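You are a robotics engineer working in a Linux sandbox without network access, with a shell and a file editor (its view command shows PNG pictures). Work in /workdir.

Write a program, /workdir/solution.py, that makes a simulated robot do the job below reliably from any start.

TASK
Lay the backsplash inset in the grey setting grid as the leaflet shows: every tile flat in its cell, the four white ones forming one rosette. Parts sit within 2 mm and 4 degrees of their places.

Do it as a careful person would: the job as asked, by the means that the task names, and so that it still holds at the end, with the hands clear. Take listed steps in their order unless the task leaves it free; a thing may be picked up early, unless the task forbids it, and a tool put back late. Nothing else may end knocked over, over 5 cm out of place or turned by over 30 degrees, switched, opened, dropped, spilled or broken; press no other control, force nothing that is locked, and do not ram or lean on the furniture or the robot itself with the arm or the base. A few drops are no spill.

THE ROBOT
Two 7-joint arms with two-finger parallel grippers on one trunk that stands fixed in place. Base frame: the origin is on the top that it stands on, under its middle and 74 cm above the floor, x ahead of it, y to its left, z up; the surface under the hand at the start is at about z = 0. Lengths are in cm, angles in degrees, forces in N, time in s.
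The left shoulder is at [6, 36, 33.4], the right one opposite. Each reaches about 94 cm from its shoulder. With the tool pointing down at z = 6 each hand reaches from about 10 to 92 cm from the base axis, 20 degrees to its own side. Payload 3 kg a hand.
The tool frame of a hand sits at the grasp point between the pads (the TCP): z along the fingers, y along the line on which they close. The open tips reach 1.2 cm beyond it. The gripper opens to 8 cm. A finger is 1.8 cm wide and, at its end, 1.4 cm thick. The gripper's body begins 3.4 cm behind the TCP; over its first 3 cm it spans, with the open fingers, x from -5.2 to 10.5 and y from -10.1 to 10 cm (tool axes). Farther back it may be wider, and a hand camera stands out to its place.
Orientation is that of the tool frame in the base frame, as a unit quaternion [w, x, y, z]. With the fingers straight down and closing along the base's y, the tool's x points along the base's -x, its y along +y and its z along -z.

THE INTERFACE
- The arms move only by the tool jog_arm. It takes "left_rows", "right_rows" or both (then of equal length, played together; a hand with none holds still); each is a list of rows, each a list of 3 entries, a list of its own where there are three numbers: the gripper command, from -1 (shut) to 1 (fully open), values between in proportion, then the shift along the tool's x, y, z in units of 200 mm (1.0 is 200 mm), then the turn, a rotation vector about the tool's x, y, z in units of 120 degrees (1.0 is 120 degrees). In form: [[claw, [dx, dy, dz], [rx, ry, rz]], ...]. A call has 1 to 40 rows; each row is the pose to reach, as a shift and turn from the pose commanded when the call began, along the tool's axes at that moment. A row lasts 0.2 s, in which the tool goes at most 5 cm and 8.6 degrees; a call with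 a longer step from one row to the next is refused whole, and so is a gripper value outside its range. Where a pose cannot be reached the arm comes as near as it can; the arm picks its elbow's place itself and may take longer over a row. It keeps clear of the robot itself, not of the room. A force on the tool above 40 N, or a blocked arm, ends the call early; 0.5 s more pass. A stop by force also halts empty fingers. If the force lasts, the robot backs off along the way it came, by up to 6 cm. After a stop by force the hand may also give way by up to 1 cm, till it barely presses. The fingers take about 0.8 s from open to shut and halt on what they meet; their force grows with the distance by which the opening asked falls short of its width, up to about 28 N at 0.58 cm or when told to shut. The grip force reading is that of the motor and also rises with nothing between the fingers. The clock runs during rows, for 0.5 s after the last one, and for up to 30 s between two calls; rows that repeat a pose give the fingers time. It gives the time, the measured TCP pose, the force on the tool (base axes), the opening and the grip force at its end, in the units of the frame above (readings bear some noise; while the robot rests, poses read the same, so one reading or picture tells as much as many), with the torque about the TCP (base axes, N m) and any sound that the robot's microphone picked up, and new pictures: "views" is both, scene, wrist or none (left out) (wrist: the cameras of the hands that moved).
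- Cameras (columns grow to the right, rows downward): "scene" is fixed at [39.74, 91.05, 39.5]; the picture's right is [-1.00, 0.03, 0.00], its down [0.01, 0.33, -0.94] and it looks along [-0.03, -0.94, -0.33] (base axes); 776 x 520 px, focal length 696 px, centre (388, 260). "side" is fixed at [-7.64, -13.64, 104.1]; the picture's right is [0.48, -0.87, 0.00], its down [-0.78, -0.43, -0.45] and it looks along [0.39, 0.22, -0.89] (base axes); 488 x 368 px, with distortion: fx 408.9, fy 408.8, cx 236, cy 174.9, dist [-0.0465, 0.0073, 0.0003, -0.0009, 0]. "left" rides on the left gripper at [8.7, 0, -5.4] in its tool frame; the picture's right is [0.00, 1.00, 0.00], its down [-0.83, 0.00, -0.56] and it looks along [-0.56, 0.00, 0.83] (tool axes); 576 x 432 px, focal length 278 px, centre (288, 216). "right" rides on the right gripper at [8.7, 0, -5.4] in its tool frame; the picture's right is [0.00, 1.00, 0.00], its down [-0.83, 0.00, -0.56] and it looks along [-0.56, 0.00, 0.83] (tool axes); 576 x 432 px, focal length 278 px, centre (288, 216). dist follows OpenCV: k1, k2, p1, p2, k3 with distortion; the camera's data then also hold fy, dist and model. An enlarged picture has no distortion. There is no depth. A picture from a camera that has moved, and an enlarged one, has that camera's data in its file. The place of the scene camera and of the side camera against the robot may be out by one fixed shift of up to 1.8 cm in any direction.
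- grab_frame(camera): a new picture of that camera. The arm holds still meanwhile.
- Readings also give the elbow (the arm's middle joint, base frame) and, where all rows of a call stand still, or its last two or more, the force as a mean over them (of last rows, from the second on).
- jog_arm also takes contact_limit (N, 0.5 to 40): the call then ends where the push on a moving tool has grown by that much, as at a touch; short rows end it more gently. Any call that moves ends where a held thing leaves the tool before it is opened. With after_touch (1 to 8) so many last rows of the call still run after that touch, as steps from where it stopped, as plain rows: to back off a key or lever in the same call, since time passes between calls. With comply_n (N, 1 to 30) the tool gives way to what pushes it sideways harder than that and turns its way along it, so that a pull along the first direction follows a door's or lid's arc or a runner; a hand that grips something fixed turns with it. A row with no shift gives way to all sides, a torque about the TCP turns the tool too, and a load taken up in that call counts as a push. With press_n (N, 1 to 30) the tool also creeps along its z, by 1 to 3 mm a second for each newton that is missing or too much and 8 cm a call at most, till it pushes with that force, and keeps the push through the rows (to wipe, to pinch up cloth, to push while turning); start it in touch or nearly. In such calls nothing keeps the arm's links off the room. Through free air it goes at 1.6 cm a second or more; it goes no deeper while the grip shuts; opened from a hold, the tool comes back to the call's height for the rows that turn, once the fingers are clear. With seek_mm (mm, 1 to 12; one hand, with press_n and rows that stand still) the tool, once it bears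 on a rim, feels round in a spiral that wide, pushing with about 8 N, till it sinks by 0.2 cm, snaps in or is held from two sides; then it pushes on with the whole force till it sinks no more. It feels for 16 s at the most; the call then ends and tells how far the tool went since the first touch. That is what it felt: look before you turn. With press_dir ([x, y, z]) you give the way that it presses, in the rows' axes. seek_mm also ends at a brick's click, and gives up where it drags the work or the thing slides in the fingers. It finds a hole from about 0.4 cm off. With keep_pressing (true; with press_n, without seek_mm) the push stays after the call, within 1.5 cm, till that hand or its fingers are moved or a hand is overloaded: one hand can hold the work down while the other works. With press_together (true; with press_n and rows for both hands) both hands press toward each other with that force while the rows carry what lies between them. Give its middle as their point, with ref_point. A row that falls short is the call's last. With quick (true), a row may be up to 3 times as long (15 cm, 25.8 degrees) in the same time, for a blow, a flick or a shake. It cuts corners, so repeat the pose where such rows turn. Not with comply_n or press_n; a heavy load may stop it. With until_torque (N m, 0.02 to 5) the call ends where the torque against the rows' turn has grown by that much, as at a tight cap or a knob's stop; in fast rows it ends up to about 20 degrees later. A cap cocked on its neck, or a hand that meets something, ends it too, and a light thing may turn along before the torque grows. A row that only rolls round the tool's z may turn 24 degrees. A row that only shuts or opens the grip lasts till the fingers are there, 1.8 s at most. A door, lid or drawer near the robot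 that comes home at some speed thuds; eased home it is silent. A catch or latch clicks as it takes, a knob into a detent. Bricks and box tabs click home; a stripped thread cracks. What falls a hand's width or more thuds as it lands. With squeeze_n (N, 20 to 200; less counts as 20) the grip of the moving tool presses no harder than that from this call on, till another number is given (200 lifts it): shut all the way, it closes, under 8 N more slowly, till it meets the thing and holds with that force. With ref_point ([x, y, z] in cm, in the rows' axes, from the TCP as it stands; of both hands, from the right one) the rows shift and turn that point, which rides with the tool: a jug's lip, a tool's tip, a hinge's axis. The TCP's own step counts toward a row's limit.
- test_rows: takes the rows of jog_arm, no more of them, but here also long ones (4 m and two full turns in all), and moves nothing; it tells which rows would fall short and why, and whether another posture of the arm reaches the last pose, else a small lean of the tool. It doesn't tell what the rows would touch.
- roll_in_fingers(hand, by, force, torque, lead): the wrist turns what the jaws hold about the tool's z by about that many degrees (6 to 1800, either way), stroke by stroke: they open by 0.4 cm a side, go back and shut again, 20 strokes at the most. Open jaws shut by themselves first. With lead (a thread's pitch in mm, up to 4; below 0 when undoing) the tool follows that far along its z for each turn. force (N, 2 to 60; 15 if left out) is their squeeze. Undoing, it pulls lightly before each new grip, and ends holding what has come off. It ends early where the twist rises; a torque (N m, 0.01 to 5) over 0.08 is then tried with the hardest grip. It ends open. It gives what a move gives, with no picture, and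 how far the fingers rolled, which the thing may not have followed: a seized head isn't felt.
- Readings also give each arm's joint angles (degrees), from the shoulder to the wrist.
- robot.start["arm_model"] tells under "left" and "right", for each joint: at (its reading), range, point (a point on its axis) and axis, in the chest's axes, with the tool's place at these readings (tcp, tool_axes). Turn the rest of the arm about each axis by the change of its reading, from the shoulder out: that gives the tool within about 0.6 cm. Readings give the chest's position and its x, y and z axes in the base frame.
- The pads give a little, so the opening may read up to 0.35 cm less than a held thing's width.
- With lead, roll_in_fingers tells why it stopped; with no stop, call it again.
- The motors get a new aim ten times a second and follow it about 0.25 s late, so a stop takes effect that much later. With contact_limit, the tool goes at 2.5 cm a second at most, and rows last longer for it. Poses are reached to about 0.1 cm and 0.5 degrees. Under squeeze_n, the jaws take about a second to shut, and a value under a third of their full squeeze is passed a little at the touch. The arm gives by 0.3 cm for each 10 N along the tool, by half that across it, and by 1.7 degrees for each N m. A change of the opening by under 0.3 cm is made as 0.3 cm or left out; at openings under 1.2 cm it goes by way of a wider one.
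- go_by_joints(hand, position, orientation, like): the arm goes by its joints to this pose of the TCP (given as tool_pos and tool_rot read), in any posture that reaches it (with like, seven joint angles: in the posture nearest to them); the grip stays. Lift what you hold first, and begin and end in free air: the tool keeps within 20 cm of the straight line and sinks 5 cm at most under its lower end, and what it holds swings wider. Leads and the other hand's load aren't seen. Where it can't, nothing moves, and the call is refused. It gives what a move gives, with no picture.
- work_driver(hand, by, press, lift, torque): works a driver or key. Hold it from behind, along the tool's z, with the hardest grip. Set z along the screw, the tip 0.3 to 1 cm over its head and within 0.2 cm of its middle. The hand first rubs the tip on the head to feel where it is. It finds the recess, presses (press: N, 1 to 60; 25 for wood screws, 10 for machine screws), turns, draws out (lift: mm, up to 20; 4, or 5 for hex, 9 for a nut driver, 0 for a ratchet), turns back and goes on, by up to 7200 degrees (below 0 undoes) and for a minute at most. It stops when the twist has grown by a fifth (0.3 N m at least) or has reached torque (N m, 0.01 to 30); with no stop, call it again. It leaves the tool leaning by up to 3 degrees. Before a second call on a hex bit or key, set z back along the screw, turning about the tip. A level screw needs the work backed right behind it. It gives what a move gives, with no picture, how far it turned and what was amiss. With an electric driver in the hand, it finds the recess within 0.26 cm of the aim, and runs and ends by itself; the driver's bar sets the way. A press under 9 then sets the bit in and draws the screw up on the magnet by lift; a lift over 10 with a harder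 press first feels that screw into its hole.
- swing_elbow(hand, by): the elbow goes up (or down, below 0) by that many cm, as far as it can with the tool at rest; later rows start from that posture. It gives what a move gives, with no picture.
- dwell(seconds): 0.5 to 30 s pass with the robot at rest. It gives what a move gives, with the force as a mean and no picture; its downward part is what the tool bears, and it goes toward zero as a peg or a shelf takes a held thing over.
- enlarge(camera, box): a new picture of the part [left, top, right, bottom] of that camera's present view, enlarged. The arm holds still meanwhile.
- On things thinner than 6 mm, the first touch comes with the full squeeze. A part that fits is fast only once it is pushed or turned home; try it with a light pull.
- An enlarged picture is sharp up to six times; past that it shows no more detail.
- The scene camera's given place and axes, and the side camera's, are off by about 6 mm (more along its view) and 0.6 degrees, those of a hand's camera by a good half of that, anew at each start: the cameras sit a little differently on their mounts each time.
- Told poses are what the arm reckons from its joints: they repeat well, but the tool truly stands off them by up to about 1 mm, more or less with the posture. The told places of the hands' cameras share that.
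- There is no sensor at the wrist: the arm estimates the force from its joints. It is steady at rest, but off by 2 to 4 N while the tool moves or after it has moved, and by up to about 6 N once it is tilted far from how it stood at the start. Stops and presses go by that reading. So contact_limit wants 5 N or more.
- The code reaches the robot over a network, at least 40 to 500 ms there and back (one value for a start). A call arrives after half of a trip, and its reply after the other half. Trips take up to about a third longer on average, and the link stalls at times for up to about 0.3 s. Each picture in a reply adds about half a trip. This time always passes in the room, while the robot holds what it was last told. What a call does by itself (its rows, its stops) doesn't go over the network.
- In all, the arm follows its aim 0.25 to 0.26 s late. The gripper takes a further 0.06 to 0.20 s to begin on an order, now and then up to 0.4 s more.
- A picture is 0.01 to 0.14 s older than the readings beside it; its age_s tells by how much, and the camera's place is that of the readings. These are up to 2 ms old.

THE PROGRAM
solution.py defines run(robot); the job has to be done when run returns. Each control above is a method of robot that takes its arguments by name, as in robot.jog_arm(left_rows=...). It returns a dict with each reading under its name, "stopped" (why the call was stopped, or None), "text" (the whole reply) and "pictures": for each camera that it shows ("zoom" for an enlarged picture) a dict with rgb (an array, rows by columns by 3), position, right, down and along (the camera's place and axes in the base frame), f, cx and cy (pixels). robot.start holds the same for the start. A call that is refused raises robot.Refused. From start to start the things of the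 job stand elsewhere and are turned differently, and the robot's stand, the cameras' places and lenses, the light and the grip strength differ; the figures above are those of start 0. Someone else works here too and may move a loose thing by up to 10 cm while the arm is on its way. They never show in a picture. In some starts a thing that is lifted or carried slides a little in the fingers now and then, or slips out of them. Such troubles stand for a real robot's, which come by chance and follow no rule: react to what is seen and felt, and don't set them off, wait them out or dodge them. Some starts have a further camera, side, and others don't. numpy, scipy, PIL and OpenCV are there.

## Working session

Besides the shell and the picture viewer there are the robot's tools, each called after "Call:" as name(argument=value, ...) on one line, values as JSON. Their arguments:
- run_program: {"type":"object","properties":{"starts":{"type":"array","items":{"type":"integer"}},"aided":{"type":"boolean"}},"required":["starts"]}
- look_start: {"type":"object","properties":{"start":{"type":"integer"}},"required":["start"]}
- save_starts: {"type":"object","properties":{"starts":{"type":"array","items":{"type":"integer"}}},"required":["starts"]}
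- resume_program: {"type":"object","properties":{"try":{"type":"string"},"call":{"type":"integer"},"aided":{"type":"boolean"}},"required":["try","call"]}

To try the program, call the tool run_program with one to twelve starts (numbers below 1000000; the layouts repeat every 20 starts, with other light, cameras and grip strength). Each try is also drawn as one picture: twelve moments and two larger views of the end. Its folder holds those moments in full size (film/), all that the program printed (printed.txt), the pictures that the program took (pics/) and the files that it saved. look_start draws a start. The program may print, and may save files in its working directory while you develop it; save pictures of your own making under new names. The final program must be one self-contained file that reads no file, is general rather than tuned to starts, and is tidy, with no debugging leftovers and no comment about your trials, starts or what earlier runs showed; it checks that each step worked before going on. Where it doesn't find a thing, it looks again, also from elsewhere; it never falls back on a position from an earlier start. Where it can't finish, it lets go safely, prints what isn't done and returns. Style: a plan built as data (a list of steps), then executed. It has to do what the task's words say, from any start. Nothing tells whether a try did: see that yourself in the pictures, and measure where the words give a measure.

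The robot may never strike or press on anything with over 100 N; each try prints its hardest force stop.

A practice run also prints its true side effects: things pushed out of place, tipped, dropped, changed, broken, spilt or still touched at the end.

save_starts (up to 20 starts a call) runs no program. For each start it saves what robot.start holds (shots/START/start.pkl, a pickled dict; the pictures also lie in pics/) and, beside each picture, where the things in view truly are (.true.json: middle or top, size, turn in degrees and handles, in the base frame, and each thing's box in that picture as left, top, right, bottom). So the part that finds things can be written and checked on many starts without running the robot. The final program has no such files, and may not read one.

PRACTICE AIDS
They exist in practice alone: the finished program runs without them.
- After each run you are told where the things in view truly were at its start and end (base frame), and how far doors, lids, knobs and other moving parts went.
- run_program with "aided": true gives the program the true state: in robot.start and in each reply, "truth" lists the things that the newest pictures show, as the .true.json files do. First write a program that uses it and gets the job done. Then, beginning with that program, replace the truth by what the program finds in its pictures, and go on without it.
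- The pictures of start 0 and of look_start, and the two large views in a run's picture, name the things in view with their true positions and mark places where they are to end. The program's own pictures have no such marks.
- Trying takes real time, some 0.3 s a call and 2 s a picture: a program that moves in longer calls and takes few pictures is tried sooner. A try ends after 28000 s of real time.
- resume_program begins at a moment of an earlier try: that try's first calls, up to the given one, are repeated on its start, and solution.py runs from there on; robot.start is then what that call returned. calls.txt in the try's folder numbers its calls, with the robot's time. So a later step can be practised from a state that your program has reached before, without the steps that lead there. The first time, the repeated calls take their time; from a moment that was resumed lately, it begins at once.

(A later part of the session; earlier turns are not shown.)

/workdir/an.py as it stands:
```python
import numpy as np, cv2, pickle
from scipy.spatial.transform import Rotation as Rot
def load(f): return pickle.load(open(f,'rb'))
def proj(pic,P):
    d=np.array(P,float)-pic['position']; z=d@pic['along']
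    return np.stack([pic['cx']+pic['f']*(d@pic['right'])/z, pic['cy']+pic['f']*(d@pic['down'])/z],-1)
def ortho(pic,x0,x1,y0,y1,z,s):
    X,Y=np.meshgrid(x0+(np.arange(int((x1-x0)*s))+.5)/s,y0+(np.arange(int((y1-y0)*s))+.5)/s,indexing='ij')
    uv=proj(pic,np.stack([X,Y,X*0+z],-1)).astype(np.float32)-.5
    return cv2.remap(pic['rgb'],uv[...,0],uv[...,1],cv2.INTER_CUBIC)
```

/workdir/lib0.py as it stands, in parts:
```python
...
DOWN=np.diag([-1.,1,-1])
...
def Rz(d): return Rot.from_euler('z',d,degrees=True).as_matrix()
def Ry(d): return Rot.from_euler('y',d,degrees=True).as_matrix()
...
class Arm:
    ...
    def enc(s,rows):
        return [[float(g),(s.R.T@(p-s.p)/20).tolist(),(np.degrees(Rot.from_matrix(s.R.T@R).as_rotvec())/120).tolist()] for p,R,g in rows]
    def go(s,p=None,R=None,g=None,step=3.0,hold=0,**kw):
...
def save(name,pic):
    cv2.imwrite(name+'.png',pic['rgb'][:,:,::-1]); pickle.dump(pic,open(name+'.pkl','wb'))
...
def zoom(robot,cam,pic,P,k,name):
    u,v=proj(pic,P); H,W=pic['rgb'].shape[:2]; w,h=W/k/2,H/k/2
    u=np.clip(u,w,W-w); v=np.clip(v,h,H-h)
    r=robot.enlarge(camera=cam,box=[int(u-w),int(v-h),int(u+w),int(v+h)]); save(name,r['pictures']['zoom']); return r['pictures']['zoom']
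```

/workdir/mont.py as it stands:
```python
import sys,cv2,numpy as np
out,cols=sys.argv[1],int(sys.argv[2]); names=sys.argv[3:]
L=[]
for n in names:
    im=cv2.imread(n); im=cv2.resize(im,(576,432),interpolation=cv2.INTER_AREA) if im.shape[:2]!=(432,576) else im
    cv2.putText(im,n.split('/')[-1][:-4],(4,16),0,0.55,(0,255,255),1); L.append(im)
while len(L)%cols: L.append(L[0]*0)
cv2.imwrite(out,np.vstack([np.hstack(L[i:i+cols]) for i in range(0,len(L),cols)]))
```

```bash
cd /workdir/runs/005_start4; grep -E "TOUCH" printed.txt; grep -A15 fine printed.txt | cut -c1-100; grep TEST printed.txt | sed "s/\['stopped.*//; s/hand would fall short//; s/no clear posture reaches the last pose from here/NONE/; s/another posture of the arm reaches the last pose/OTHER/; s/the arm would meet//g; s/ degrees//g" | cut -c1-170
```

```text
TOUCH 31.35 1.2 [31.34, 1.22, 2.73] [0.3, -1.9, 1.2]
TOUCH 33.9 3.75 [33.9, 3.72, 3.18] [-0.8, 0.5, 2.0]
TOUCH 23.2 3.75 [23.22, 3.8, 2.4] [-3.2, -2.0, 1.4]
TOUCH 20 3.75 [19.99, 3.7, 1.23] [-3.1, -0.7, -0.1]
TOUCH 31.35 1.2 [31.36, 1.2, 2.74] [-0.7, -0.6, 1.0]
TOUCH 33.9 3.75 [33.95, 3.74, 3.18] [1.8, -0.3, -1.2]
TOUCH 23.2 3.75 [23.17, 3.78, 2.43] [0.9, 0.3, -0.9]
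TOUCH 20 3.75 [20.04, 3.67, 1.24] [1.7, -2.1, 0.6]
fine
right cmd [30.    3.75  6.  ] err [0.02 0.   0.  ] [-0.11  0.23 -0.23] F [-1.2, -1.3, 1.0] open 7.99
right cmd [30.03  3.75  6.  ] err [-0.01  0.    0.  ] [-0.11  0.23 -0.23] F [-1.2, -1.3, 1.0] open 7
right cmd [30.06  3.75  6.  ] err [-0.04  0.    0.  ] [-0.11  0.23 -0.23] F [-1.2, -1.3, 1.0] open 7
right cmd [30.09  3.75  6.  ] err [-0.07  0.    0.  ] [-0.11  0.23 -0.23] F [-1.2, -1.3, 1.0] open 7
right cmd [30.12  3.75  6.  ] err [-0.   -0.02  0.  ] [-0.11  0.23 -0.23] F [-0.6, -1.1, 1.2] open 7
right cmd [30.09  3.75  6.  ] err [ 0.02 -0.02 -0.01] [-0.11  0.23 -0.23] F [-0.7, -1.1, 1.1] open 7
right cmd [30.06  3.75  6.  ] err [-0.06 -0.01 -0.02] [-0.11  0.23 -0.23] F [-1.4, 0.0, 1.4] open 7.
right cmd [30.03  3.75  6.  ] err [-0.01 -0.01 -0.02] [-0.11  0.23 -0.23] F [-1.4, -0.1, 1.3] open 7
right cmd [30.03  3.8   6.  ] err [ 0.02  0.07 -0.02] [-0.11  0.23 -0.23] F [-2.0, -0.9, 0.8] open 7
right cmd [30.03  3.85  6.  ] err [ 0.02  0.   -0.03] [-0.11  0.23 -0.23] F [-2.0, -0.9, 0.7] open 7
right cmd [30.03  3.8   6.  ] err [ 0.02  0.06 -0.02] [-0.11  0.23 -0.23] F [-2.0, -0.9, 0.7] open 7
right cmd [30.03  3.75  6.  ] err [-0.01  0.01 -0.02] [-0.11  0.23 -0.23] F [-2.9, -1.6, 1.0] open 7
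right cmd [30.03  3.75  5.5 ] err [ 0.02  0.02 -0.03] [-0.11  0.23 -0.23] F [-2.3, 1.2, 0.8] open 7.
right cmd [30.03  3.75  5.  ] err [ 0.    0.02 -0.03] [-0.11  0.23 -0.23] F [-0.9, 0.1, 0.1] open 7.
right cmd [30.03  3.75  4.5 ] err [0.01 0.03 0.  ] [-0.11  0.23 -0.23] F [-1.5, -0.5, 2.2] open 7.99
--
fine
left cmd [30.    3.75  6.  ] err [-0.07  0.07 -0.02] [ 0.11  0.   -0.11] F [0.7, 0.1, -0.8] open 7.9
left cmd [30.03  3.75  6.  ] err [-0.11  0.07 -0.02] [ 0.11  0.11 -0.11] F [0.8, 0.2, -0.6] open 7.9
left cmd [30.06  3.75  6.  ] err [-0.02  0.03  0.02] [ 0.11  0.11 -0.11] F [0.3, -0.1, -0.9] open 7.
left cmd [30.09  3.75  6.  ] err [-0.06  0.03  0.02] [ 0.11  0.11 -0.11] F [0.5, -0.2, -0.7] open 7.
left cmd [30.12  3.75  6.  ] err [-0.09  0.03  0.02] [ 0.11  0.   -0.11] F [0.4, -0.2, -0.7] open 7.
left cmd [30.09  3.75  6.  ] err [-0.06  0.03  0.02] [ 0.11  0.   -0.11] F [0.4, 0.0, -0.9] open 7.9
left cmd [30.06  3.75  6.  ] err [-0.03  0.03  0.02] [ 0.11  0.   -0.11] F [0.3, -0.3, -0.7] open 7.
left cmd [30.03  3.75  6.  ] err [0.   0.03 0.02] [ 0.11  0.   -0.11] F [0.2, 0.0, -0.7] open 7.99 0
left cmd [30.03  3.8   6.  ] err [ 0.   -0.02  0.02] [ 0.11  0.   -0.11] F [0.4, -0.2, -0.8] open 7.
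left cmd [30.03  3.85  6.  ] err [-0.07  0.01  0.01] [ 0.11  0.   -0.11] F [1.1, 0.5, -0.9] open 7.9
left cmd [30.03  3.8   6.  ] err [-0.08  0.06  0.  ] [ 0.11  0.11 -0.11] F [1.1, 0.6, -0.9] open 7.9
left cmd [30.03  3.75  6.  ] err [-0.09  0.02 -0.02] [ 0.11  0.   -0.11] F [1.6, 1.0, -1.0] open 7.9
left cmd [30.03  3.75  5.5 ] err [-0.06  0.03 -0.03] [0.11 0.11 0.  ] F [1.5, -0.7, 0.1] open 7.99 0
left cmd [30.03  3.75  5.  ] err [-0.07  0.02 -0.06] [ 0.11  0.11 -0.11] F [1.6, -0.6, -0.3] open 7.
left cmd [30.03  3.75  4.5 ] err [-0.05  0.01 -0.09] [0.11 0.11 0.  ] F [1.2, -1.0, -0.9] open 7.99 
TEST right [17, 38.7, 2] 0 right : row 1, 2 (row 1:  the other arm; short by 11.3 cm and 0.0; NONE) 
TEST right [17, 38.7, 2] 90 right : row 1, 2 (row 1:  the other arm; short by 11.1 cm and 24.0; NONE) 
TEST right [17, 38.7, 2] -90 right : row 1, 2 (row 1:  the other arm; short by 18.0 cm and 40.0; NONE) 
TEST right [10, 24, 2] 0 right : row 1, 2 (row 1:  the other arm; short by 6.8 cm and 0.0; NONE) 
TEST right [10, 24, 2] 90 right : row 1, 2 (row 1:  the other arm; short by 6.8 cm and 18.0; NONE) 
TEST right [10, 24, 2] -90 right : row 1, 2 (row 1:  the other arm; short by 10.0 cm and 27.0; NONE) 
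TEST right [10, 10, 2] 0 every row is in reach 
TEST right [10, 10, 2] 90 every row is in reach 
TEST right [10, 10, 2] -90 right : row 1, 2 (row 1:  the robot's body; short by 5.7 cm and 19.0; OTHER) 
TEST right [10, 0, 2] 0 right : row 1, 2 (row 1:  the robot's body; short by 1.0 cm and 0.0; NONE; it does with the tool turned by [-21.0, 21.0, 0.0] about the base axes)
TEST right [10, 0, 2] 90 right : row 1, 2 (row 1:  the robot's body; short by 0.6 cm and 2.0; NONE) 
TEST right [10, 0, 2] -90 right : row 1, 2 (row 1:  the robot's body; short by 4.4 cm and 15.0; NONE) 
TEST right [3, 0, 2] 0 right : row 1, 2 (row 1:  the robot's body; short by 7.9 cm and 0.0; NONE) 
TEST right [3, 0, 2] 90 right : row 1, 2 (row 1:  the robot's body; short by 6.0 cm and 16.0; NONE) 
TEST right [3, 0, 2] -90 right : row 1, 2 (row 1:  the robot's body; short by 10.3 cm and 29.0; NONE) 
TEST right [10, -11, 2] 0 right : row 1 (row 1: joint 4 at its end (1 is at the shoulder); short by 0.8 cm and 0.0; OTHER) 
TEST right [10, -11, 2] 90 right : row 1 (row 1: joint 4 at its end (1 is at the shoulder); short by 0.8 cm and 2.0; OTHER) 
TEST right [10, -11, 2] -90 right : row 1 (row 1: joint 4, 7 at its end (1 is at the shoulder); short by 0.8 cm and 2.0; OTHER) 
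TEST right [10, -24, 2] 0 right : row 1, 2 (row 1: joint 2, 4 at its end (1 is at the shoulder); short by 14.0 cm and 0.0; NONE) 
TEST right [10, -24, 2] 90 right : row 1, 2 (row 1: joint 2, 4 at its end (1 is at the shoulder); short by 14.0 cm and 33.0; NONE) 
TEST right [10, -24, 2] -90 right : row 1, 2 (row 1: joint 2, 4 at its end (1 is at the shoulder); short by 14.0 cm and 33.0; NONE) 
TEST right [22, -36, 2] 0 right : row 1, 2 (row 1: joint 2, 4 at its end (1 is at the shoulder); short by 16.6 cm and 0.0; NONE) 
TEST right [22, -36, 2] 90 right : row 1, 2 (row 1: joint 2, 4 at its end (1 is at the shoulder); short by 16.6 cm and 35.0; NONE) 
TEST right [22, -36, 2] -90 right : row 1, 2 (row 1: joint 2, 4 at its end (1 is at the shoulder); short by 16.6 cm and 35.0; NONE) 
TEST right [28, 37, 2] 0 every row is in reach 
TEST right [28, 37, 2] 90 every row is in reach 
TEST right [28, 37, 2] -90 right : row 1, 2 (row 1:  the other arm; short by 10.8 cm and 27.0; OTHER) 
TEST left [17, 38.7, 2] 0 left : row 1, 2 (row 1: joint 2, 4 at its end (1 is at the shoulder); short by 21.2 cm and 0.0; NONE) 
TEST left [17, 38.7, 2] 90 left : row 1, 2 (row 1: joint 4 at its end (1 is at the shoulder); short by 21.5 cm and 48.0; NONE) 
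TEST left [17, 38.7, 2] -90 left : row 1, 2 (row 1: joint 4 at its end (1 is at the shoulder); short by 21.5 cm and 48.0; NONE) 
TEST left [10, 24, 2] 0 left : row 1, 2 (row 1: joint 4 at its end (1 is at the shoulder); short by 14.9 cm and 0.0; NONE) 
TEST left [10, 24, 2] 90 left : row 1, 2 (row 1: joint 2, 4 at its end (1 is at the shoulder); short by 14.6 cm and 39.0; NONE) 
TEST left [10, 24, 2] -90 left : row 1, 2 (row 1: joint 2, 4 at its end (1 is at the shoulder); short by 14.6 cm and 39.0; NONE) 
TEST left [10, 10, 2] 0 left : row 2 (row 2:  the robot's body; short by 2.0 cm and 0.0; OTHER) 
TEST left [10, 10, 2] 90 left : row 1 (row 1: joint 4, 7 at its end (1 is at the shoulder); short by 0.5 cm and 2.0; OTHER) 
TEST left [10, 10, 2] -90 left : row 2 (row 2:  the robot's body; short by 4.2 cm and 0.0; OTHER) 
TEST left [10, 0, 2] 0 left : row 1, 2 (row 1:  the robot's body; short by 1.0 cm and 0.0; NONE; it does with the tool turned by [-21.0, 21.0, 0.0] about the base axes) 
TEST left [10, 0, 2] 90 left : row 1, 2 (row 1:  the robot's body; short by 4.2 cm and 14.0; NONE) 
TEST left [10, 0, 2] -90 left : row 1, 2 (row 1:  the robot's body; short by 0.7 cm and 2.0; NONE) 
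TEST left [3, 0, 2] 0 left : row 1, 2 (row 1:  the robot's body; short by 8.7 cm and 0.0; NONE) 
TEST left [3, 0, 2] 90 left : row 1, 2 (row 1:  the robot's body; short by 10.3 cm and 29.0; NONE) 
TEST left [3, 0, 2] -90 left : row 1, 2 (row 1:  the robot's body; short by 7.2 cm and 19.0; NONE) 
TEST left [10, -11, 2] 0 every row is in reach 
TEST left [10, -11, 2] 90 left : row 1, 2 (row 1:  the robot's body; short by 6.4 cm and 19.0; OTHER) 
TEST left [10, -11, 2] -90 every row is in reach 
TEST left [10, -24, 2] 0 left : row 1, 2 (row 1:  the other arm; short by 4.2 cm and 0.0; NONE) 
TEST left [10, -24, 2] 90 left : row 1, 2 (row 1:  the robot's body; short by 9.1 cm and 21.0; NONE) 
TEST left [10, -24, 2] -90 left : row 1, 2 (row 1:  the other arm; short by 1.5 cm and 3.0; NONE) 
TEST left [22, -36, 2] 0 left : row 1, 2 (row 1:  the other arm; short by 4.2 cm and 0.0; NONE) 
TEST left [22, -36, 2] 90 left : row 1, 2 (row 1:  the other arm; short by 10.4 cm and 21.0; NONE) 
TEST left [22, -36, 2] -90 left : row 1, 2 (row 1:  the other arm; short by 3.4 cm and 7.0; NONE) 
TEST left [28, 37, 2] 0 left : row 1, 2 (row 1:  the robot's body; short by 11.8 cm and 0.0; OTHER) 
TEST left [28, 37, 2] 90 left : row 1, 2 (row 1: joint 2, 4 at its end (1 is at the shoulder); short by 11.8 cm and 30.0; OTHER) 
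TEST left [28, 37, 2] -90 left : row 1, 2 (row 1: joint 2, 4 at its end (1 is at the shoulder); short by 11.8 cm and 30.0; OTHER) 
```

View /workdir/runs/005_start4/film.png

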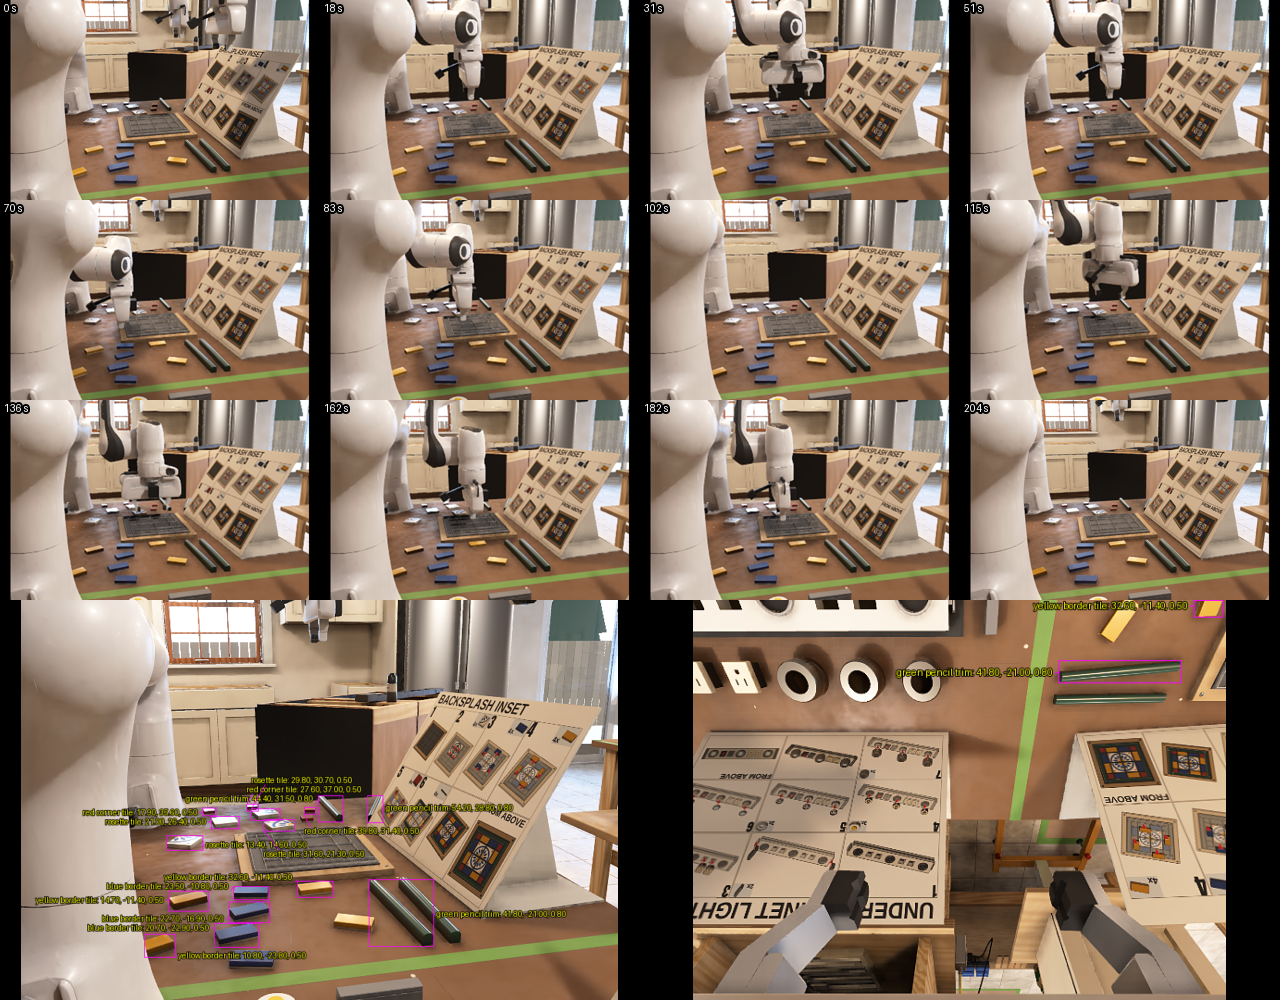

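```bash
cd /workdir; cat > calib_an.py <<'E'
from an import *
import glob,sys
from scipy.optimize import least_squares
from scipy import ndimage as ndi
def lines(a,b,c):
    L=[((0,-b),(0,b),0),((-b,0),(b,0),0)]
    for k in range(4):
        R=np.array([[np.cos(k*np.pi/2),-np.sin(k*np.pi/2)],[np.sin(k*np.pi/2),np.cos(k*np.pi/2)]])
        for p,q,t in (((a,-b),(a,b),1),((b,-b),(b,c),2),((c,-c),(c,c),3)):
            L.append((R@p,R@q,t))
    return L
def samples(a,b,c):
    P=[];D=[];T=[]
    for p,q,t in lines(a,b,c):
        p=np.array(p,float);q=np.array(q,float);n=int(np.linalg.norm(q-p)/0.4)
        for s in (np.arange(n)+.5)/n:
            P.append([*(p+(q-p)*s),0]);D.append([*((q-p)/np.linalg.norm(q-p)),0]);T.append(t)
    return np.array(P),np.array(D),np.array(T)
def camR(p): 
    M=np.stack([p['right'],p['down'],p['along']],1); u,_,vt=np.linalg.svd(M); return u@vt
def pr(p,C,R,P):
    d=(P-C)@R; return np.stack([p['cx']+p['f']*d[:,0]/d[:,2],p['cy']+p['f']*d[:,1]/d[:,2]],1)
def world(g,P): return P@Rot.from_euler('z',g[2]).as_matrix().T+[g[0],g[1],1.95]
def cam(p,x):
    R=camR(p); return p['position']+R@x[:3], R@Rot.from_rotvec(x[3:6]).as_matrix()
def measure(p,C,R,W,WD,rng):
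    uv=pr(p,C,R,W); t=pr(p,C,R,W+WD*0.05)-uv; t/=np.linalg.norm(t,axis=1)[:,None]; n=np.stack([-t[:,1],t[:,0]],1)
    g=p['rgb'].astype(np.float32).mean(2); s=np.arange(-rng-3,rng+3.01,0.25)
    prof=0
    for k in (-2,-1,0,1,2):
        q=uv[:,None]+n[:,None]*s[None,:,None]+t[:,None]*k-0.5
        prof=prof+ndi.map_coordinates(g,[q[...,1],q[...,0]],order=1)/5
    r=-ndi.gaussian_filter1d(prof,3.5,axis=1,order=2)[:,12:-12]*3.5**2; s=s[12:-12]
    i=np.clip(r.argmax(1),1,len(s)-2); k=np.arange(len(i)); a,b,c=r[k,i-1],r[k,i],r[k,i+1]
    off=s[i]+0.25*0.5*(a-c)/np.minimum(a-2*b+c,-1e-6)
    ok=(b>8)&(np.abs(off)<rng-.3)&(uv[:,0]>5)&(uv[:,0]<571)&(uv[:,1]>5)&(uv[:,1]<420)&~((uv[:,1]>285)&((uv[:,0]<195)|(uv[:,0]>380)))
    return uv+n*off[:,None],n,ok
if __name__=='__main__':
  for hand in ('right','left'):
    pics=[load(f) for f in sorted(glob.glob(f'runs/005_start4/{hand}*.pkl'))]
    x=np.array([0,0,0,0,0,0,33.9,3.75,0,5.1,7.7,9.35]);
    P0,D,T=samples(*x[9:]); N=P0*0
    for i in range(len(P0)):
        nn=np.array([-D[i,1],D[i,0],0]); N[i]=nn*np.sign(nn@P0[i]+1e-9)
    def Pof(x): return P0+N*np.r_[0,x[9:12]-[5.1,7.7,9.35]][T][:,None]
    for rng in (14,8,4,2.5,2):
        W=world(x[6:9],Pof(x)); M=[measure(p,*cam(p,x),W,D,rng) for p in pics]
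        def res(x):
            W=world(x[6:9],Pof(x)); return np.concatenate([((pr(p,*cam(p,x),W)-m)*n).sum(1)[ok] for p,(m,n,ok) in zip(pics,M)])
        s=least_squares(res,x,loss='cauchy',f_scale=rng/6); x=s.x
    print(hand,np.round(x[:3],3),np.round(np.degrees(x[3:6]),3),np.round(x[6:8],3),np.degrees(x[8]),np.round(x[9:],3),np.median(np.abs(s.fun)))
    W=world(x[6:9],Pof(x))
    for j,(p,(m,n,ok)) in enumerate(zip(pics,M)):
        C,R=cam(p,x)
        f=lambda y:((pr(p,C+y[:3],Rot.from_rotvec(y[3:]).as_matrix()@R,W)-m)*n).sum(1)[ok]
        s=least_squares(f,np.zeros(6),loss='cauchy',f_scale=.3)
        s3=least_squares(lambda y:f(np.r_[y,0,0,0]),np.zeros(3),loss='cauchy',f_scale=.3)
        print(j,ok.sum(),np.round(s.x[:3]*10,2),np.round(np.degrees(s.x[3:]),2),round(np.median(np.abs(s.fun)),2),'| T only',np.round(s3.x*10,2),round(np.median(np.abs(s3.fun)),2),p['q'][6])
E
python3 calib_an.py
```

```text
right [ 0.029  0.059 -0.831] [-0.034 -0.004 -0.02 ] [34.245  3.84 ] -0.15752137204873232 [5.134 7.878 9.635] 0.17292020077994652
0 549 [-0.02 -0.34 -0.03] [0.02 0.   0.  ] 0.08 | T only [-0.02 -0.29 -0.04] 0.08 57.7
1 491 [0.2  0.08 0.07] [-0.03  0.07  0.02] 0.1 | T only [-0.07 -0.01 -0.  ] 0.11 36.9
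2 467 [ 0.19  0.31 -0.02] [-0.07 -0.01  0.  ] 0.1 | T only [ 0.22  0.12 -0.01] 0.11 56.5
3 559 [0.41 0.23 0.32] [-0.08  0.12 -0.01] 0.09 | T only [ 0.03 -0.04  0.25] 0.1 100.5
4 564 [-0.04  0.28  0.06] [-0.06  0.    0.  ] 0.08 | T only [-0.05  0.05  0.12] 0.07 64.6
5 494 [0.01 0.39 0.17] [-0.09  0.06 -0.01] 0.08 | T only [-0.13  0.18  0.23] 0.11 97.4
6 563 [0.15 0.15 0.01] [-0.03  0.05 -0.  ] 0.09 | T only [ 0.01  0.06 -0.08] 0.09 55.5
7 469 [ 0.27 -0.25 -0.17] [0.04 0.07 0.03] 0.09 | T only [-0.   -0.08 -0.29] 0.1 34.9
8 467 [-0.06  0.23  0.04] [-0.03 -0.04 -0.  ] 0.09 | T only [0.02 0.15 0.08] 0.09 52.6
9 563 [ 0.29  0.47 -0.05] [-0.05  0.07  0.03] 0.1 | T only [ 0.04  0.35 -0.25] 0.1 9.7
10 566 [ 0.04 -0.08  0.  ] [-0.02  0.03 -0.  ] 0.09 | T only [-0.06 -0.14 -0.04] 0.09 6.2
11 499 [ 0.13 -0.09  0.19] [-0.01  0.02  0.02] 0.1 | T only [ 0.06 -0.08  0.15] 0.1 8.6
12 529 [ 0.43 -0.01 -0.13] [0.   0.08 0.02] 0.09 | T only [ 0.13 -0.01 -0.13] 0.1 -35.0
13 511 [0.03 0.24 0.  ] [-0.05  0.09 -0.01] 0.12 | T only [-0.3   0.05 -0.07] 0.12 -22.5
14 466 [ 0.27 -0.16 -0.09] [-0.    0.06  0.01] 0.09 | T only [ 0.09 -0.17 -0.1 ] 0.11 -33.7
15 494 [-0.13  0.13 -0.29] [-0.02 -0.01 -0.02] 0.11 | T only [-0.09  0.06 -0.31] 0.11 -75.6
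16 549 [0.18 1.24 0.25] [-0.28  0.06  0.01] 0.12 | T only [-0.07 -0.05  0.16] 0.13 -49.9
17 450 [0.2  1.02 0.13] [-0.25  0.05  0.02] 0.1 | T only [0.01 0.   0.17] 0.13 -122.0
18 544 [0.82 1.88 0.26] [-0.4   0.23 -0.03] 0.2 | T only [-0.14  0.07  0.18] 0.18 -83.4
left [-0.068  0.402 -1.117] [ 0.021 -0.071 -0.056] [34.303  3.863] -0.036476136462478805 [5.123 7.864 9.623] 0.23185608384467749
0 539 [ 0.18 -0.12 -0.14] [-0.01  0.02 -0.03] 0.13 | T only [ 0.11 -0.19 -0.18] 0.13 54.1
1 465 [-0.21 -0.05 -0.25] [ 0.01 -0.04 -0.02] 0.12 | T only [-0.06 -0.01 -0.21] 0.12 37.0
2 447 [-0.03  0.16 -0.31] [ 0.01 -0.11  0.01] 0.15 | T only [ 0.19  0.2  -0.14] 0.18 66.7
3 550 [ 0.28  0.18 -0.21] [0.03 0.08 0.01] 0.13 | T only [ 0.04  0.3  -0.27] 0.13 100.2
4 544 [-0.01 -0.04  0.36] [ 0.03  0.05 -0.02] 0.12 | T only [-0.21  0.07  0.34] 0.12 59.4
5 474 [ 0.22 -0.27 -0.24] [0.11 0.02 0.02] 0.13 | T only [ 0.15  0.   -0.09] 0.15 106.2
6 538 [-0.35  0.4  -0.4 ] [-0.08 -0.07 -0.03] 0.1 | T only [-0.14  0.08 -0.28] 0.11 52.3
7 445 [-0.44  0.8   0.03] [-0.2  -0.12 -0.01] 0.14 | T only [-0.01 -0.02  0.17] 0.12 33.2
8 459 [-0.08 -0.22 -0.  ] [-0.   -0.05  0.01] 0.16 | T only [ 0.01 -0.22  0.07] 0.18 59.8
9 508 [-0.07  0.32 -0.2 ] [-0.14 -0.02 -0.03] 0.11 | T only [-0.05 -0.16  0.05] 0.11 5.1
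10 539 [-0.66  0.59 -0.08] [-0.12 -0.1  -0.02] 0.11 | T only [-0.32  0.1   0.14] 0.13 6.4
11 473 [-0.01  0.5  -0.31] [-0.16 -0.1  -0.03] 0.1 | T only [0.14 0.09 0.08] 0.15 14.1
12 424 [-0.34  0.84 -0.22] [-0.25 -0.12 -0.03] 0.11 | T only [-0.03  0.13  0.31] 0.13 -41.0
13 456 [-0.17  1.07  0.16] [-0.3  -0.01 -0.  ] 0.11 | T only [-0.17 -0.03  0.52] 0.15 -21.1
14 374 [ 0.04  0.9  -0.38] [-0.27 -0.03 -0.01] 0.09 | T only [0.05 0.42 0.08] 0.22 -29.2
15 394 [ 1.35  0.91 -0.79] [-0.24  0.39 -0.  ] 0.16 | T only [-0.12  0.   -0.2 ] 0.2 -84.5
16 473 [0.48 0.35 0.11] [-0.09  0.12 -0.03] 0.15 | T only [-0.07 -0.07  0.14] 0.14 -52.5
17 350 [ 1.42  0.79 -0.65] [-0.25  0.42 -0.04] 0.13 | T only [-0.17 -0.17 -0.13] 0.23 -131.5
18 488 [ 0.95 -0.02 -0.06] [ 0.    0.17 -0.02] 0.09 | T only [ 0.21 -0.01 -0.04] 0.08 -96.6
```

```bash
cd /workdir; cat > calib_an2.py <<'E'
from calib_an import *
P0,D,T=samples(5.15,7.9,9.65)
def pr2(p,C,R,P,k):
    d=(P-C)@R; a=d[:,:2]/d[:,2:]; r2=(a**2).sum(1,keepdims=True)
    return np.array([p['cx']+k[1],p['cy']+k[2]])+p['f']*(1+k[0])*a*(1+k[3]*r2)
for hand,x0 in (('right',[0.03,.06,-.8]),('left',[-.07,.4,-1.1])):
    pics=[load(f) for f in sorted(glob.glob(f'runs/005_start4/{hand}*.pkl'))]
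    x=np.array([*x0,0,0,0,34.27,3.85,-0.002])
    for rng in (5,3,2):
        W=world(x[6:9],P0); M=[measure(p,*cam(p,x),W,D,rng) for p in pics]
        def res(x):
            W=world(x[6:9],P0); return np.concatenate([((pr(p,*cam(p,x),W)-m)*n).sum(1)[ok] for p,(m,n,ok) in zip(pics,M)])
        s=least_squares(res,x,loss='cauchy',f_scale=.3); x=s.x
    print(hand,np.round(x[:3],3),np.round(np.degrees(x[3:6]),3),np.round(x[6:8],3),np.degrees(x[8]),np.median(np.abs(s.fun)))
    for mask in ([1,0,0,0,0],[1,1,1,0,0],[1,0,0,1,0],[1,1,1,1,0],[1,1,1,1,1]):
        def res(x):
            k=x[9:]*mask; W=world(x[6:9],P0)+[0,0,k[4]]; return np.concatenate([((pr2(p,*cam(p,x),W,k)-m)*n).sum(1)[ok] for p,(m,n,ok) in zip(pics,M)])
        s=least_squares(res,np.r_[x,0,0,0,0,0],loss='cauchy',f_scale=.3); y=s.x
        print(mask,np.round(y[:3],3),np.round(np.degrees(y[3:6]),3),np.round(y[6:8],3),round(np.degrees(y[8]),3),np.round(y[9:],4),round(np.median(np.abs(s.fun)),3))
    # free per-view poses with shared intrinsics
    n=len(pics)
    def res(y):
        W=world(x[6:9],P0); o=[]
        for j,(p,(m,nn,ok)) in enumerate(zip(pics,M)):
            C,R=cam(p,x); v=y[4+6*j:10+6*j]
            o.append(((pr2(p,C+v[:3],Rot.from_rotvec(v[3:]).as_matrix()@R,W,y[:4])-m)*nn).sum(1)[ok])
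        return np.concatenate(o)
    s=least_squares(res,np.zeros(4+6*n),loss='cauchy',f_scale=.3,max_nfev=30); print('free',np.round(s.x[:4],4),np.median(np.abs(s.fun)))
E
python3 calib_an2.py;  python3 mont.py tmp/m.png 3 runs/005_start4/left0[0-2].png runs/005_start4/left1[245].png
```

```text
right [ 0.028  0.048 -0.869] [-0.062 -0.004 -0.013] [34.246  3.839] -0.16314933783218896 0.19145012317997837
[1, 0, 0, 0, 0] [ 0.027  0.049 -0.861] [-0.06  -0.004 -0.013] [34.246  3.839] -0.163 [-0.0005  0.      0.      0.      0.    ] 0.189
[1, 1, 1, 0, 0] [ 0.027  0.048 -0.86 ] [-0.052 -0.006 -0.012] [34.246  3.839] -0.164 [-0.0005 -0.0196 -0.0554  0.      0.    ] 0.189
[1, 0, 0, 1, 0] [ 0.028  0.053 -0.892] [-0.048 -0.004 -0.018] [34.245  3.839] -0.159 [0.0003 0.0041 0.     0.0032 0.    ] 0.189
[1, 1, 1, 1, 0] [ 0.028  0.05  -0.891] [-0.02  -0.004 -0.017] [34.245  3.839] -0.159 [ 0.0002 -0.0037 -0.1963  0.0034  0.    ] 0.188
[1, 1, 1, 1, 1] [ 0.032  0.016 -0.871] [-0.038 -0.014 -0.011] [34.245  3.839] -0.17 [ 0.0011  0.0069 -0.3566  0.0029 -0.0359] 0.178
free [ 0.0077 -0.0243  1.3047  0.0023] 0.09839610772358491
left [-0.067  0.391 -1.184] [-0.011 -0.07  -0.052] [34.306  3.864] -0.038687114314803345 0.24464436221167654
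[1, 0, 0, 0, 0] [-0.061  0.387 -1.095] [-0.019 -0.082 -0.035] [34.309  3.865] -0.052 [-0.0052  0.      0.      0.      0.    ] 0.23
[1, 1, 1, 0, 0] [-0.055  0.384 -1.09 ] [-0.026 -0.031 -0.046] [34.309  3.865] -0.038 [-0.0055  0.3551  0.0034  0.      0.    ] 0.228
[1, 0, 0, 1, 0] [-0.06   0.394 -1.132] [ 0.003 -0.086 -0.03 ] [34.307  3.864] -0.049 [-0.0044 -0.1429  0.      0.0039  0.    ] 0.226
[1, 1, 1, 1, 0] [-0.056  0.389 -1.126] [ 0.025 -0.035 -0.048] [34.307  3.866] -0.027 [-0.0047  0.3371 -0.1892  0.0041  0.    ] 0.222
[1, 1, 1, 1, 1] [-0.054  0.347 -1.087] [ 0.009 -0.038 -0.048] [34.308  3.865] -0.03 [-0.004   0.3487 -0.4177  0.003  -0.0473] 0.213
free [0.0086 0.2726 1.5808 0.0025] 0.11645742445430278
```

View /workdir/tmp/m.png

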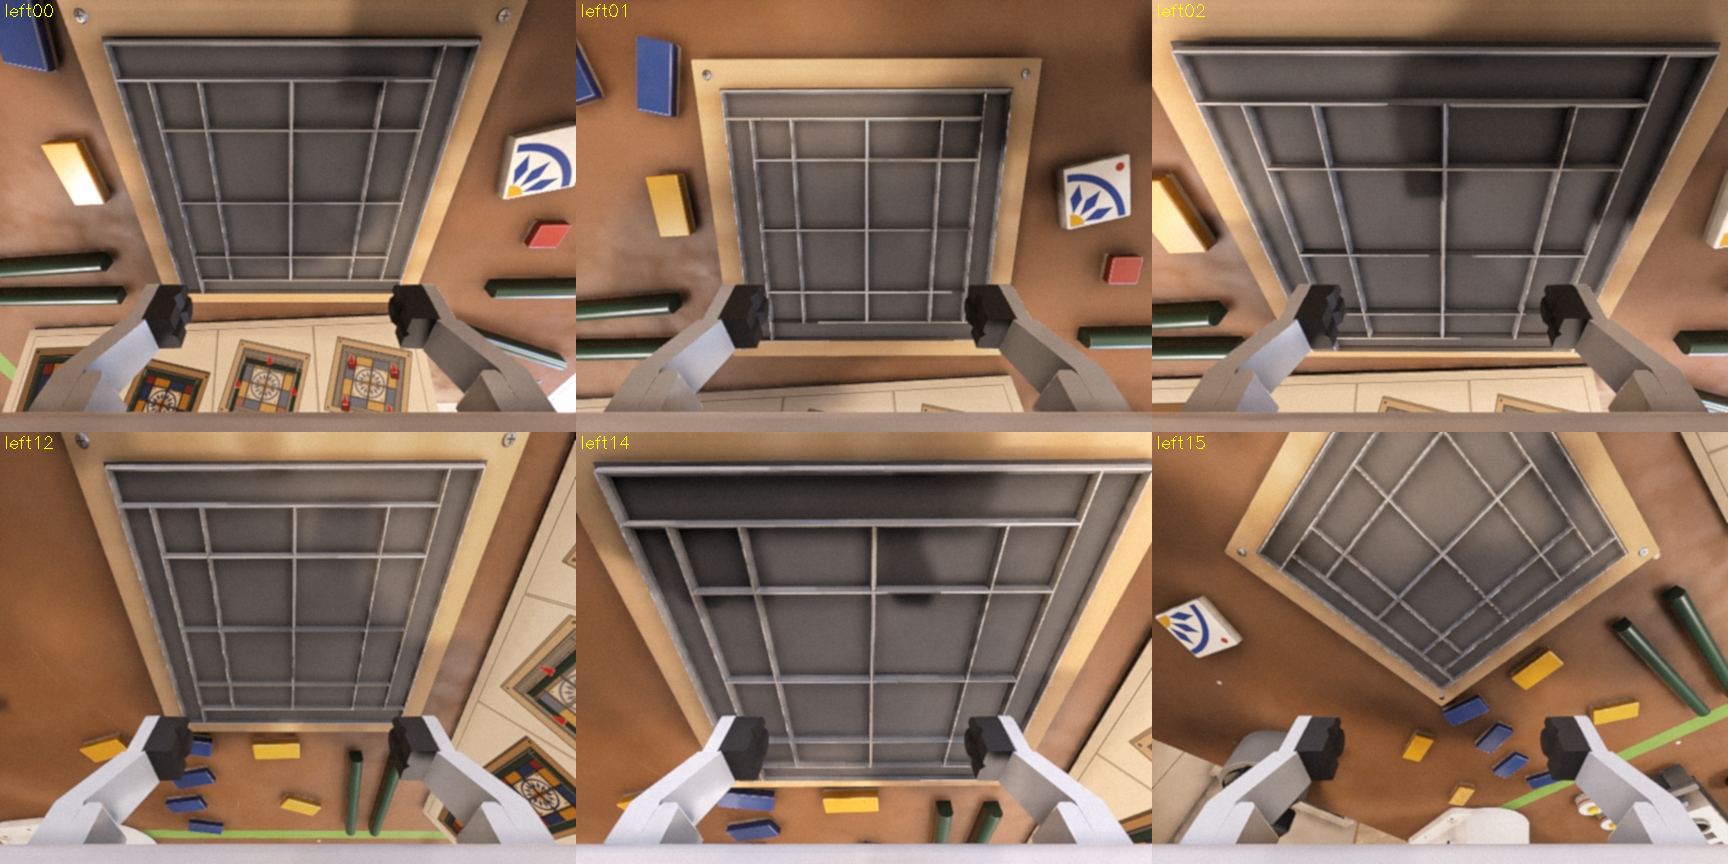

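```bash
cd /workdir; python3 -c "
import json, numpy as np
out=[]
for i in range(20):
    for t in json.load(open(f'shots/{i}/pics/000_scene.true.json'))['things']:
        x,y,_=t['centre']; d=np.array([x-6,abs(y)-36]); r=np.hypot(*d)
        if r<17: out.append((round(r,1),round(np.degrees(np.arctan2(d[1],d[0]))),i,t['name'][:3],x,y,t['yaw']))
        if np.hypot(x,y)<15: print('post',i,t['name'][:3],x,y,t['yaw'])
for o in sorted(out): print(*o, sep=' ', end=' | ')
"
cat lib0.py > solution.py; cat >> solution.py <<'E'
def run(robot):
    R=Arm(robot,'right'); L=Arm(robot,'left')
    L.go([40,10,30],DOWN)
    R.go([36,-25,32],DOWN)
    L.go([36,8,22],Rz(-90)@Ry(-40)@DOWN)
    r=R.go([36,-20,16],DOWN,g=0,hold=3,views='both'); 
    p=robot.grab_frame(camera='left')['pictures']['left']; save('h0',p); save('s0',r['pictures']['scene'])
    zoom(robot,'left',p,[33,-20,20],2.2,'h1'); zoom(robot,'left',p,[36,-20,16],6,'h2')
    r=R.go([36,-20,16],Rz(90)@DOWN,g=0,hold=3)
    p=robot.grab_frame(camera='left')['pictures']['left']; save('h3',p)
    zoom(robot,'left',p,[36,-20,20],2.2,'h4'); zoom(robot,'left',p,[36,-20,16],5,'h5')
    L.go([42,20,35],DOWN)
    L.go([40,52,55],DOWN)
    R.go([32,10,16],Rz(120)@DOWN,g=0)
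    t0=time.time(); out=[]
    for rad,az in ((11.3,10),(11.3,-30),(11.8,-72),(13.5,-50),(15,0)):
        P=np.array([6+rad*np.cos(np.radians(az)),36+rad*np.sin(np.radians(az)),1.9])
        for side in (1,-1):
            for tilt in (15,25,35):
                line=''
                for dl in (-45,-22,0,22,45):
                    lean=az+dl
                    yaw=(lean+(180 if side==1 else 0)+50)%360-50
                    Rg=Rz(yaw)@Ry(-tilt*side)@DOWN
                    out_dir=np.array([np.cos(np.radians(az)),np.sin(np.radians(az)),0])
                    rows=[(np.array([32,10,16.]),Rz((yaw+120)/2)@DOWN,0),(P+out_dir*12+[0,0,6],Rg,0),(P+[0,0,3],Rg,0),(P,Rg,0)]
                    t=robot.test_rows(right_rows=R.enc(rows))['text']; out.append((rad,az,side,tilt,dl,t))
                    line+=' OK ' if t.startswith('every') else ' '+t.split('row ')[1].split(' (')[0].replace(', ','')+('a' if 'other arm' in t else 'b' if 'body' in t else 'j')+t.split('short by ')[1].split(' cm')[0]+('*' if 'another' in t else '')
                print('MAP',rad,az,'camera','low' if side==1 else 'high',tilt,line)
    print('time',time.time()-t0)
E
```

```text
post 1 blu 13.7 -3.8 -30.0
post 8 blu 14.2 0.3 37.0
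post 12 blu 14.0 -4.6 -15.0
post 13 blu 11.6 -2.4 7.0
post 16 blu 14.3 -0.3 -29.0
10.7 -1 2 red 16.7 35.8 -106.0 | 10.8 5 9 red 16.8 37.0 -67.0 | 11.3 9 10 red 17.2 37.8 -100.0 | 11.4 14 0 red 17.1 38.7 -94.0 | 11.6 3 7 red 17.6 36.6 -63.0 | 11.7 -73 16 red 9.4 24.8 -56.0 | 11.7 8 17 red 17.6 37.6 -123.0 | 11.9 -2 4 red 17.9 35.6 -80.0 | 12.0 5 15 red 17.9 37.1 -73.0 | 12.2 -54 13 red 13.1 26.1 -94.0 | 12.2 -23 14 ros 17.3 31.3 -87.0 | 12.3 -69 11 red 10.5 24.5 -112.0 | 12.4 -27 8 ros 17.1 30.4 -91.0 | 12.5 -69 12 ros 10.4 24.3 -79.0 | 12.6 -25 16 ros 17.4 30.6 -77.0 | 12.6 -2 5 red 18.6 35.5 -96.0 | 12.7 -42 17 yel 15.4 -27.5 -35.0 | 12.7 -33 11 ros 16.7 29.1 -108.0 | 12.8 -34 18 ros 16.7 28.9 -107.0 | 12.8 -25 6 ros 17.6 30.5 -73.0 | 12.9 -40 13 yel 15.9 -27.7 7.0 | 13.1 -69 4 yel 10.8 -23.8 26.0 | 13.3 -69 0 ros 10.8 23.6 -86.0 | 13.3 -49 0 yel 14.8 -26.0 19.0 | 13.5 -27 6 yel 18.0 -29.8 -21.0 | 13.9 -19 19 ros 19.1 31.4 -95.0 | 13.9 5 6 red 19.8 37.2 -97.0 | 14.4 -23 10 ros 19.3 30.4 -107.0 | 14.8 -61 9 blu 13.2 -23.1 0.0 | 14.8 -17 2 yel 20.1 -31.6 -36.0 | 14.8 5 12 red 20.8 37.2 -116.0 | 14.9 -46 15 blu 16.4 -25.3 24.0 | 14.9 -43 16 yel 17.0 -25.9 -38.0 | 14.9 -17 5 yel 20.3 -31.7 31.0 | 15.4 -51 5 blu 15.6 -24.0 12.0 | 15.4 3 3 red 21.4 36.9 -67.0 | 15.5 9 18 red 21.3 38.4 -104.0 | 15.7 -1 1 red 21.7 35.7 -114.0 | 15.9 -48 14 yel 16.6 -24.2 34.0 | 16.0 5 8 red 21.9 37.3 -106.0 | 16.2 5 7 red 22.1 37.5 -91.0 | 16.4 -25 15 ros 20.8 29.0 -101.0 | 16.4 1 9 red 22.4 36.4 -64.0 | 16.7 -25 7 ros 21.1 28.9 -75.0 | 17.0 -27 1 ros 21.2 28.4 -59.0 | 
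```

Call:
run_program(starts=[4])

```text
start 4: the program ran to its end; ended at 43 s after 164 calls; force stops 0; side effects: none; picture: runs/006_start4/film.png
truly, at the start (base frame, cm): rosette tile middle [13.4, 14.6, 0.5], turned -25.0 degrees; blue border tile middle [23.5, -10.8, 0.5], turned -11.0 degrees; yellow border tile middle [14.7, -11.4, 0.5], turned 21.0 degrees; red corner tile middle [17.9, 35.6, 0.5], turned -80.0 degrees; green pencil trim middle [44.4, 31.5, 0.8], turned -89.0 degrees; rosette tile middle [21.0, 26.4, 0.5], turned -82.0 degrees; blue border tile middle [20.7, -22.9, 0.5], turned 13.0 degrees; yellow border tile middle [10.8, -23.8, 0.5], turned 26.0 degrees; red corner tile middle [39.8, 31.4, 0.5], turned -103.0 degrees; green pencil trim middle [54.2, 28.8, 0.8], turned -114.0 degrees; rosette tile middle [31.6, 21.3, 0.5], turned -166.0 degrees; blue border tile middle [22.7, -16.9, 0.5], turned 16.0 degrees; yellow border tile middle [32.6, -11.4, 0.5], turned 3.0 degrees; red corner tile middle [27.6, 37.0, 0.5], turned -92.0 degrees; green pencil trim middle [41.8, -21.0, 0.8], turned -85.0 degrees; rosette tile middle [29.8, 30.7, 0.5], turned -77.0 degrees
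truly, at the end (base frame, cm): rosette tile middle [13.4, 14.6, 0.5], turned -25.0 degrees; blue border tile middle [23.5, -10.8, 0.5], turned -11.0 degrees; yellow border tile middle [14.7, -11.4, 0.5], turned 21.0 degrees; red corner tile middle [17.9, 35.6, 0.5], turned -80.0 degrees; green pencil trim middle [44.4, 31.5, 0.8], turned -89.0 degrees; rosette tile middle [21.0, 26.4, 0.5], turned -82.0 degrees; blue border tile middle [20.7, -22.9, 0.5], turned 13.0 degrees; yellow border tile middle [10.8, -23.8, 0.5], turned 26.0 degrees; red corner tile middle [39.8, 31.4, 0.5], turned -103.0 degrees; green pencil trim middle [54.2, 28.8, 0.8], turned -114.0 degrees; rosette tile middle [31.6, 21.3, 0.5], turned -166.0 degrees; blue border tile middle [22.7, -16.9, 0.5], turned 16.0 degrees; yellow border tile middle [32.6, -11.4, 0.5], turned 3.0 degrees; red corner tile middle [27.6, 37.0, 0.5], turned -92.0 degrees; green pencil trim middle [41.8, -21.0, 0.8], turned -85.0 degrees; rosette tile middle [29.8, 30.7, 0.5], turned -77.0 degrees
md [ 36. -20.  16.] err [-0.04  0.   -0.03] [0.   0.16 0.  ] F [0.9, -2.1, 1.4] open 4.0 0.0 q [51.5, -17.8, -27.3, 166.3, -15.9, 30.6, -50.8] t 16.0
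left cmd [42. 20. 35.] err [ 0.02 -0.02  0.01] [ 0.   -0.    0.11] F [-0.4, 0.2, -1.1] open 7.99 0.0 q [5.5, -29.2, 16.7, 143.8, 9.0, 64.6, 16.5] t 20.0
left cmd [40. 52. 55.] err [-0.03 -0.01 -0.03] [-0.23  0.   -0.11] F [0.2, -0.8, -0.6] open 7.99 0.1 q [-6.5, -31.7, -12.9, 116.5, -6.6, 94.5, -18.2] t 23.2
right cmd [32. 10. 16.] err [-0.03  0.06 -0.06] [-0.24  0.27 -0.1 ] F [-1.4, -1.7, 1.8] open 4.0 0.1 q [74.9, 12.5, -14.2, 131.2, 5.1, 37.2, -62.9] t 26.0
MAP 11.3 10 camera low 15  34b5.2 34b3.0 234j1.5 234j3.0 234j3.9
MAP 11.3 10 camera low 25  34a4.1 34b2.1 234j3.1 234j5.3 234j6.7
MAP 11.3 10 camera low 35  34b2.4 234j1.0 234j4.7 234j7.3 234j9.0
MAP 11.3 10 camera high 15  34b5.0 34b7.1 234j1.7 234j3.1 234j4.1
MAP 11.3 10 camera high 25  34b4.0 34b5.3 234j3.8 234j5.9 234j6.9
MAP 11.3 10 camera high 35  34a2.7 234j1.5 234j6.0 234j8.3 234j9.4
MAP 11.3 -30 camera low 15  34a4.4 34b3.5 34b3.1 34b4.1 34b4.1
MAP 11.3 -30 camera low 25  34b4.1 34b2.4 34b2.1 34a3.1 34a3.7
MAP 11.3 -30 camera low 35  34b2.6 34a2.4 34a0.9 34b1.3 34b2.4
MAP 11.3 -30 camera high 15  34b4.4 34b7.2 34a8.8 34a8.6 34b5.0
MAP 11.3 -30 camera high 25  34b3.9 34a7.2 34a5.9 34b5.8 34b4.1
MAP 11.3 -30 camera high 35  34b3.0 34a3.5 34b3.5 34b3.5 34b3.2
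MAP 11.8 -72 camera low 15  34b3.5 34b3.0 34b2.6 34b3.0 34b3.9
MAP 11.8 -72 camera low 25  34b2.6 34b1.9 34b1.5 34a1.9 34a4.1
MAP 11.8 -72 camera low 35  34b2.1 34b0.9 34a1.8 34b1.0 34b2.1
MAP 11.8 -72 camera high 15  34b4.4 34b7.0 34b7.2 34b6.8 34a4.1
MAP 11.8 -72 camera high 25  34b3.6 34b5.4 34b5.4 34a5.4 34b4.0
MAP 11.8 -72 camera high 35  34b2.8 34b3.5 34b3.5 34a4.5 34a4.1
MAP 13.5 -50 camera low 15  34b2.1 34b1.3 34a0.9 34a2.1 34b1.9
MAP 13.5 -50 camera low 25  34b1.0 4b2.1 OK  34a1.8 34b0.9
MAP 13.5 -50 camera low 35  34b0.4 OK  OK  OK  34b0.4*
MAP 13.5 -50 camera high 15  34b2.4 34b5.3 34a5.7 34a6.1 34b3.1
MAP 13.5 -50 camera high 25  34b1.8 34b3.6 34a4.4 34a3.9 34b2.1
MAP 13.5 -50 camera high 35  34b1.0 34b2.2 34b2.1 34b2.2 34a1.0
MAP 15 0 camera low 15  34b0.9 OK  OK  OK  23j1.3*
MAP 15 0 camera low 25  OK  OK  OK  23j2.4* 234j4.0
MAP 15 0 camera low 35  OK  OK  2j1.6* 234j4.3 234j6.3
MAP 15 0 camera high 15  34b0.9 34a5.0 34a4.0 34b3.6 234j1.3
MAP 15 0 camera high 25  OK  34a1.7 34b1.9 234j2.9 234j4.3
MAP 15 0 camera high 35  OK  4b2.8 24j2.1 234j5.3 234j6.7
time 52.85694718360901
```

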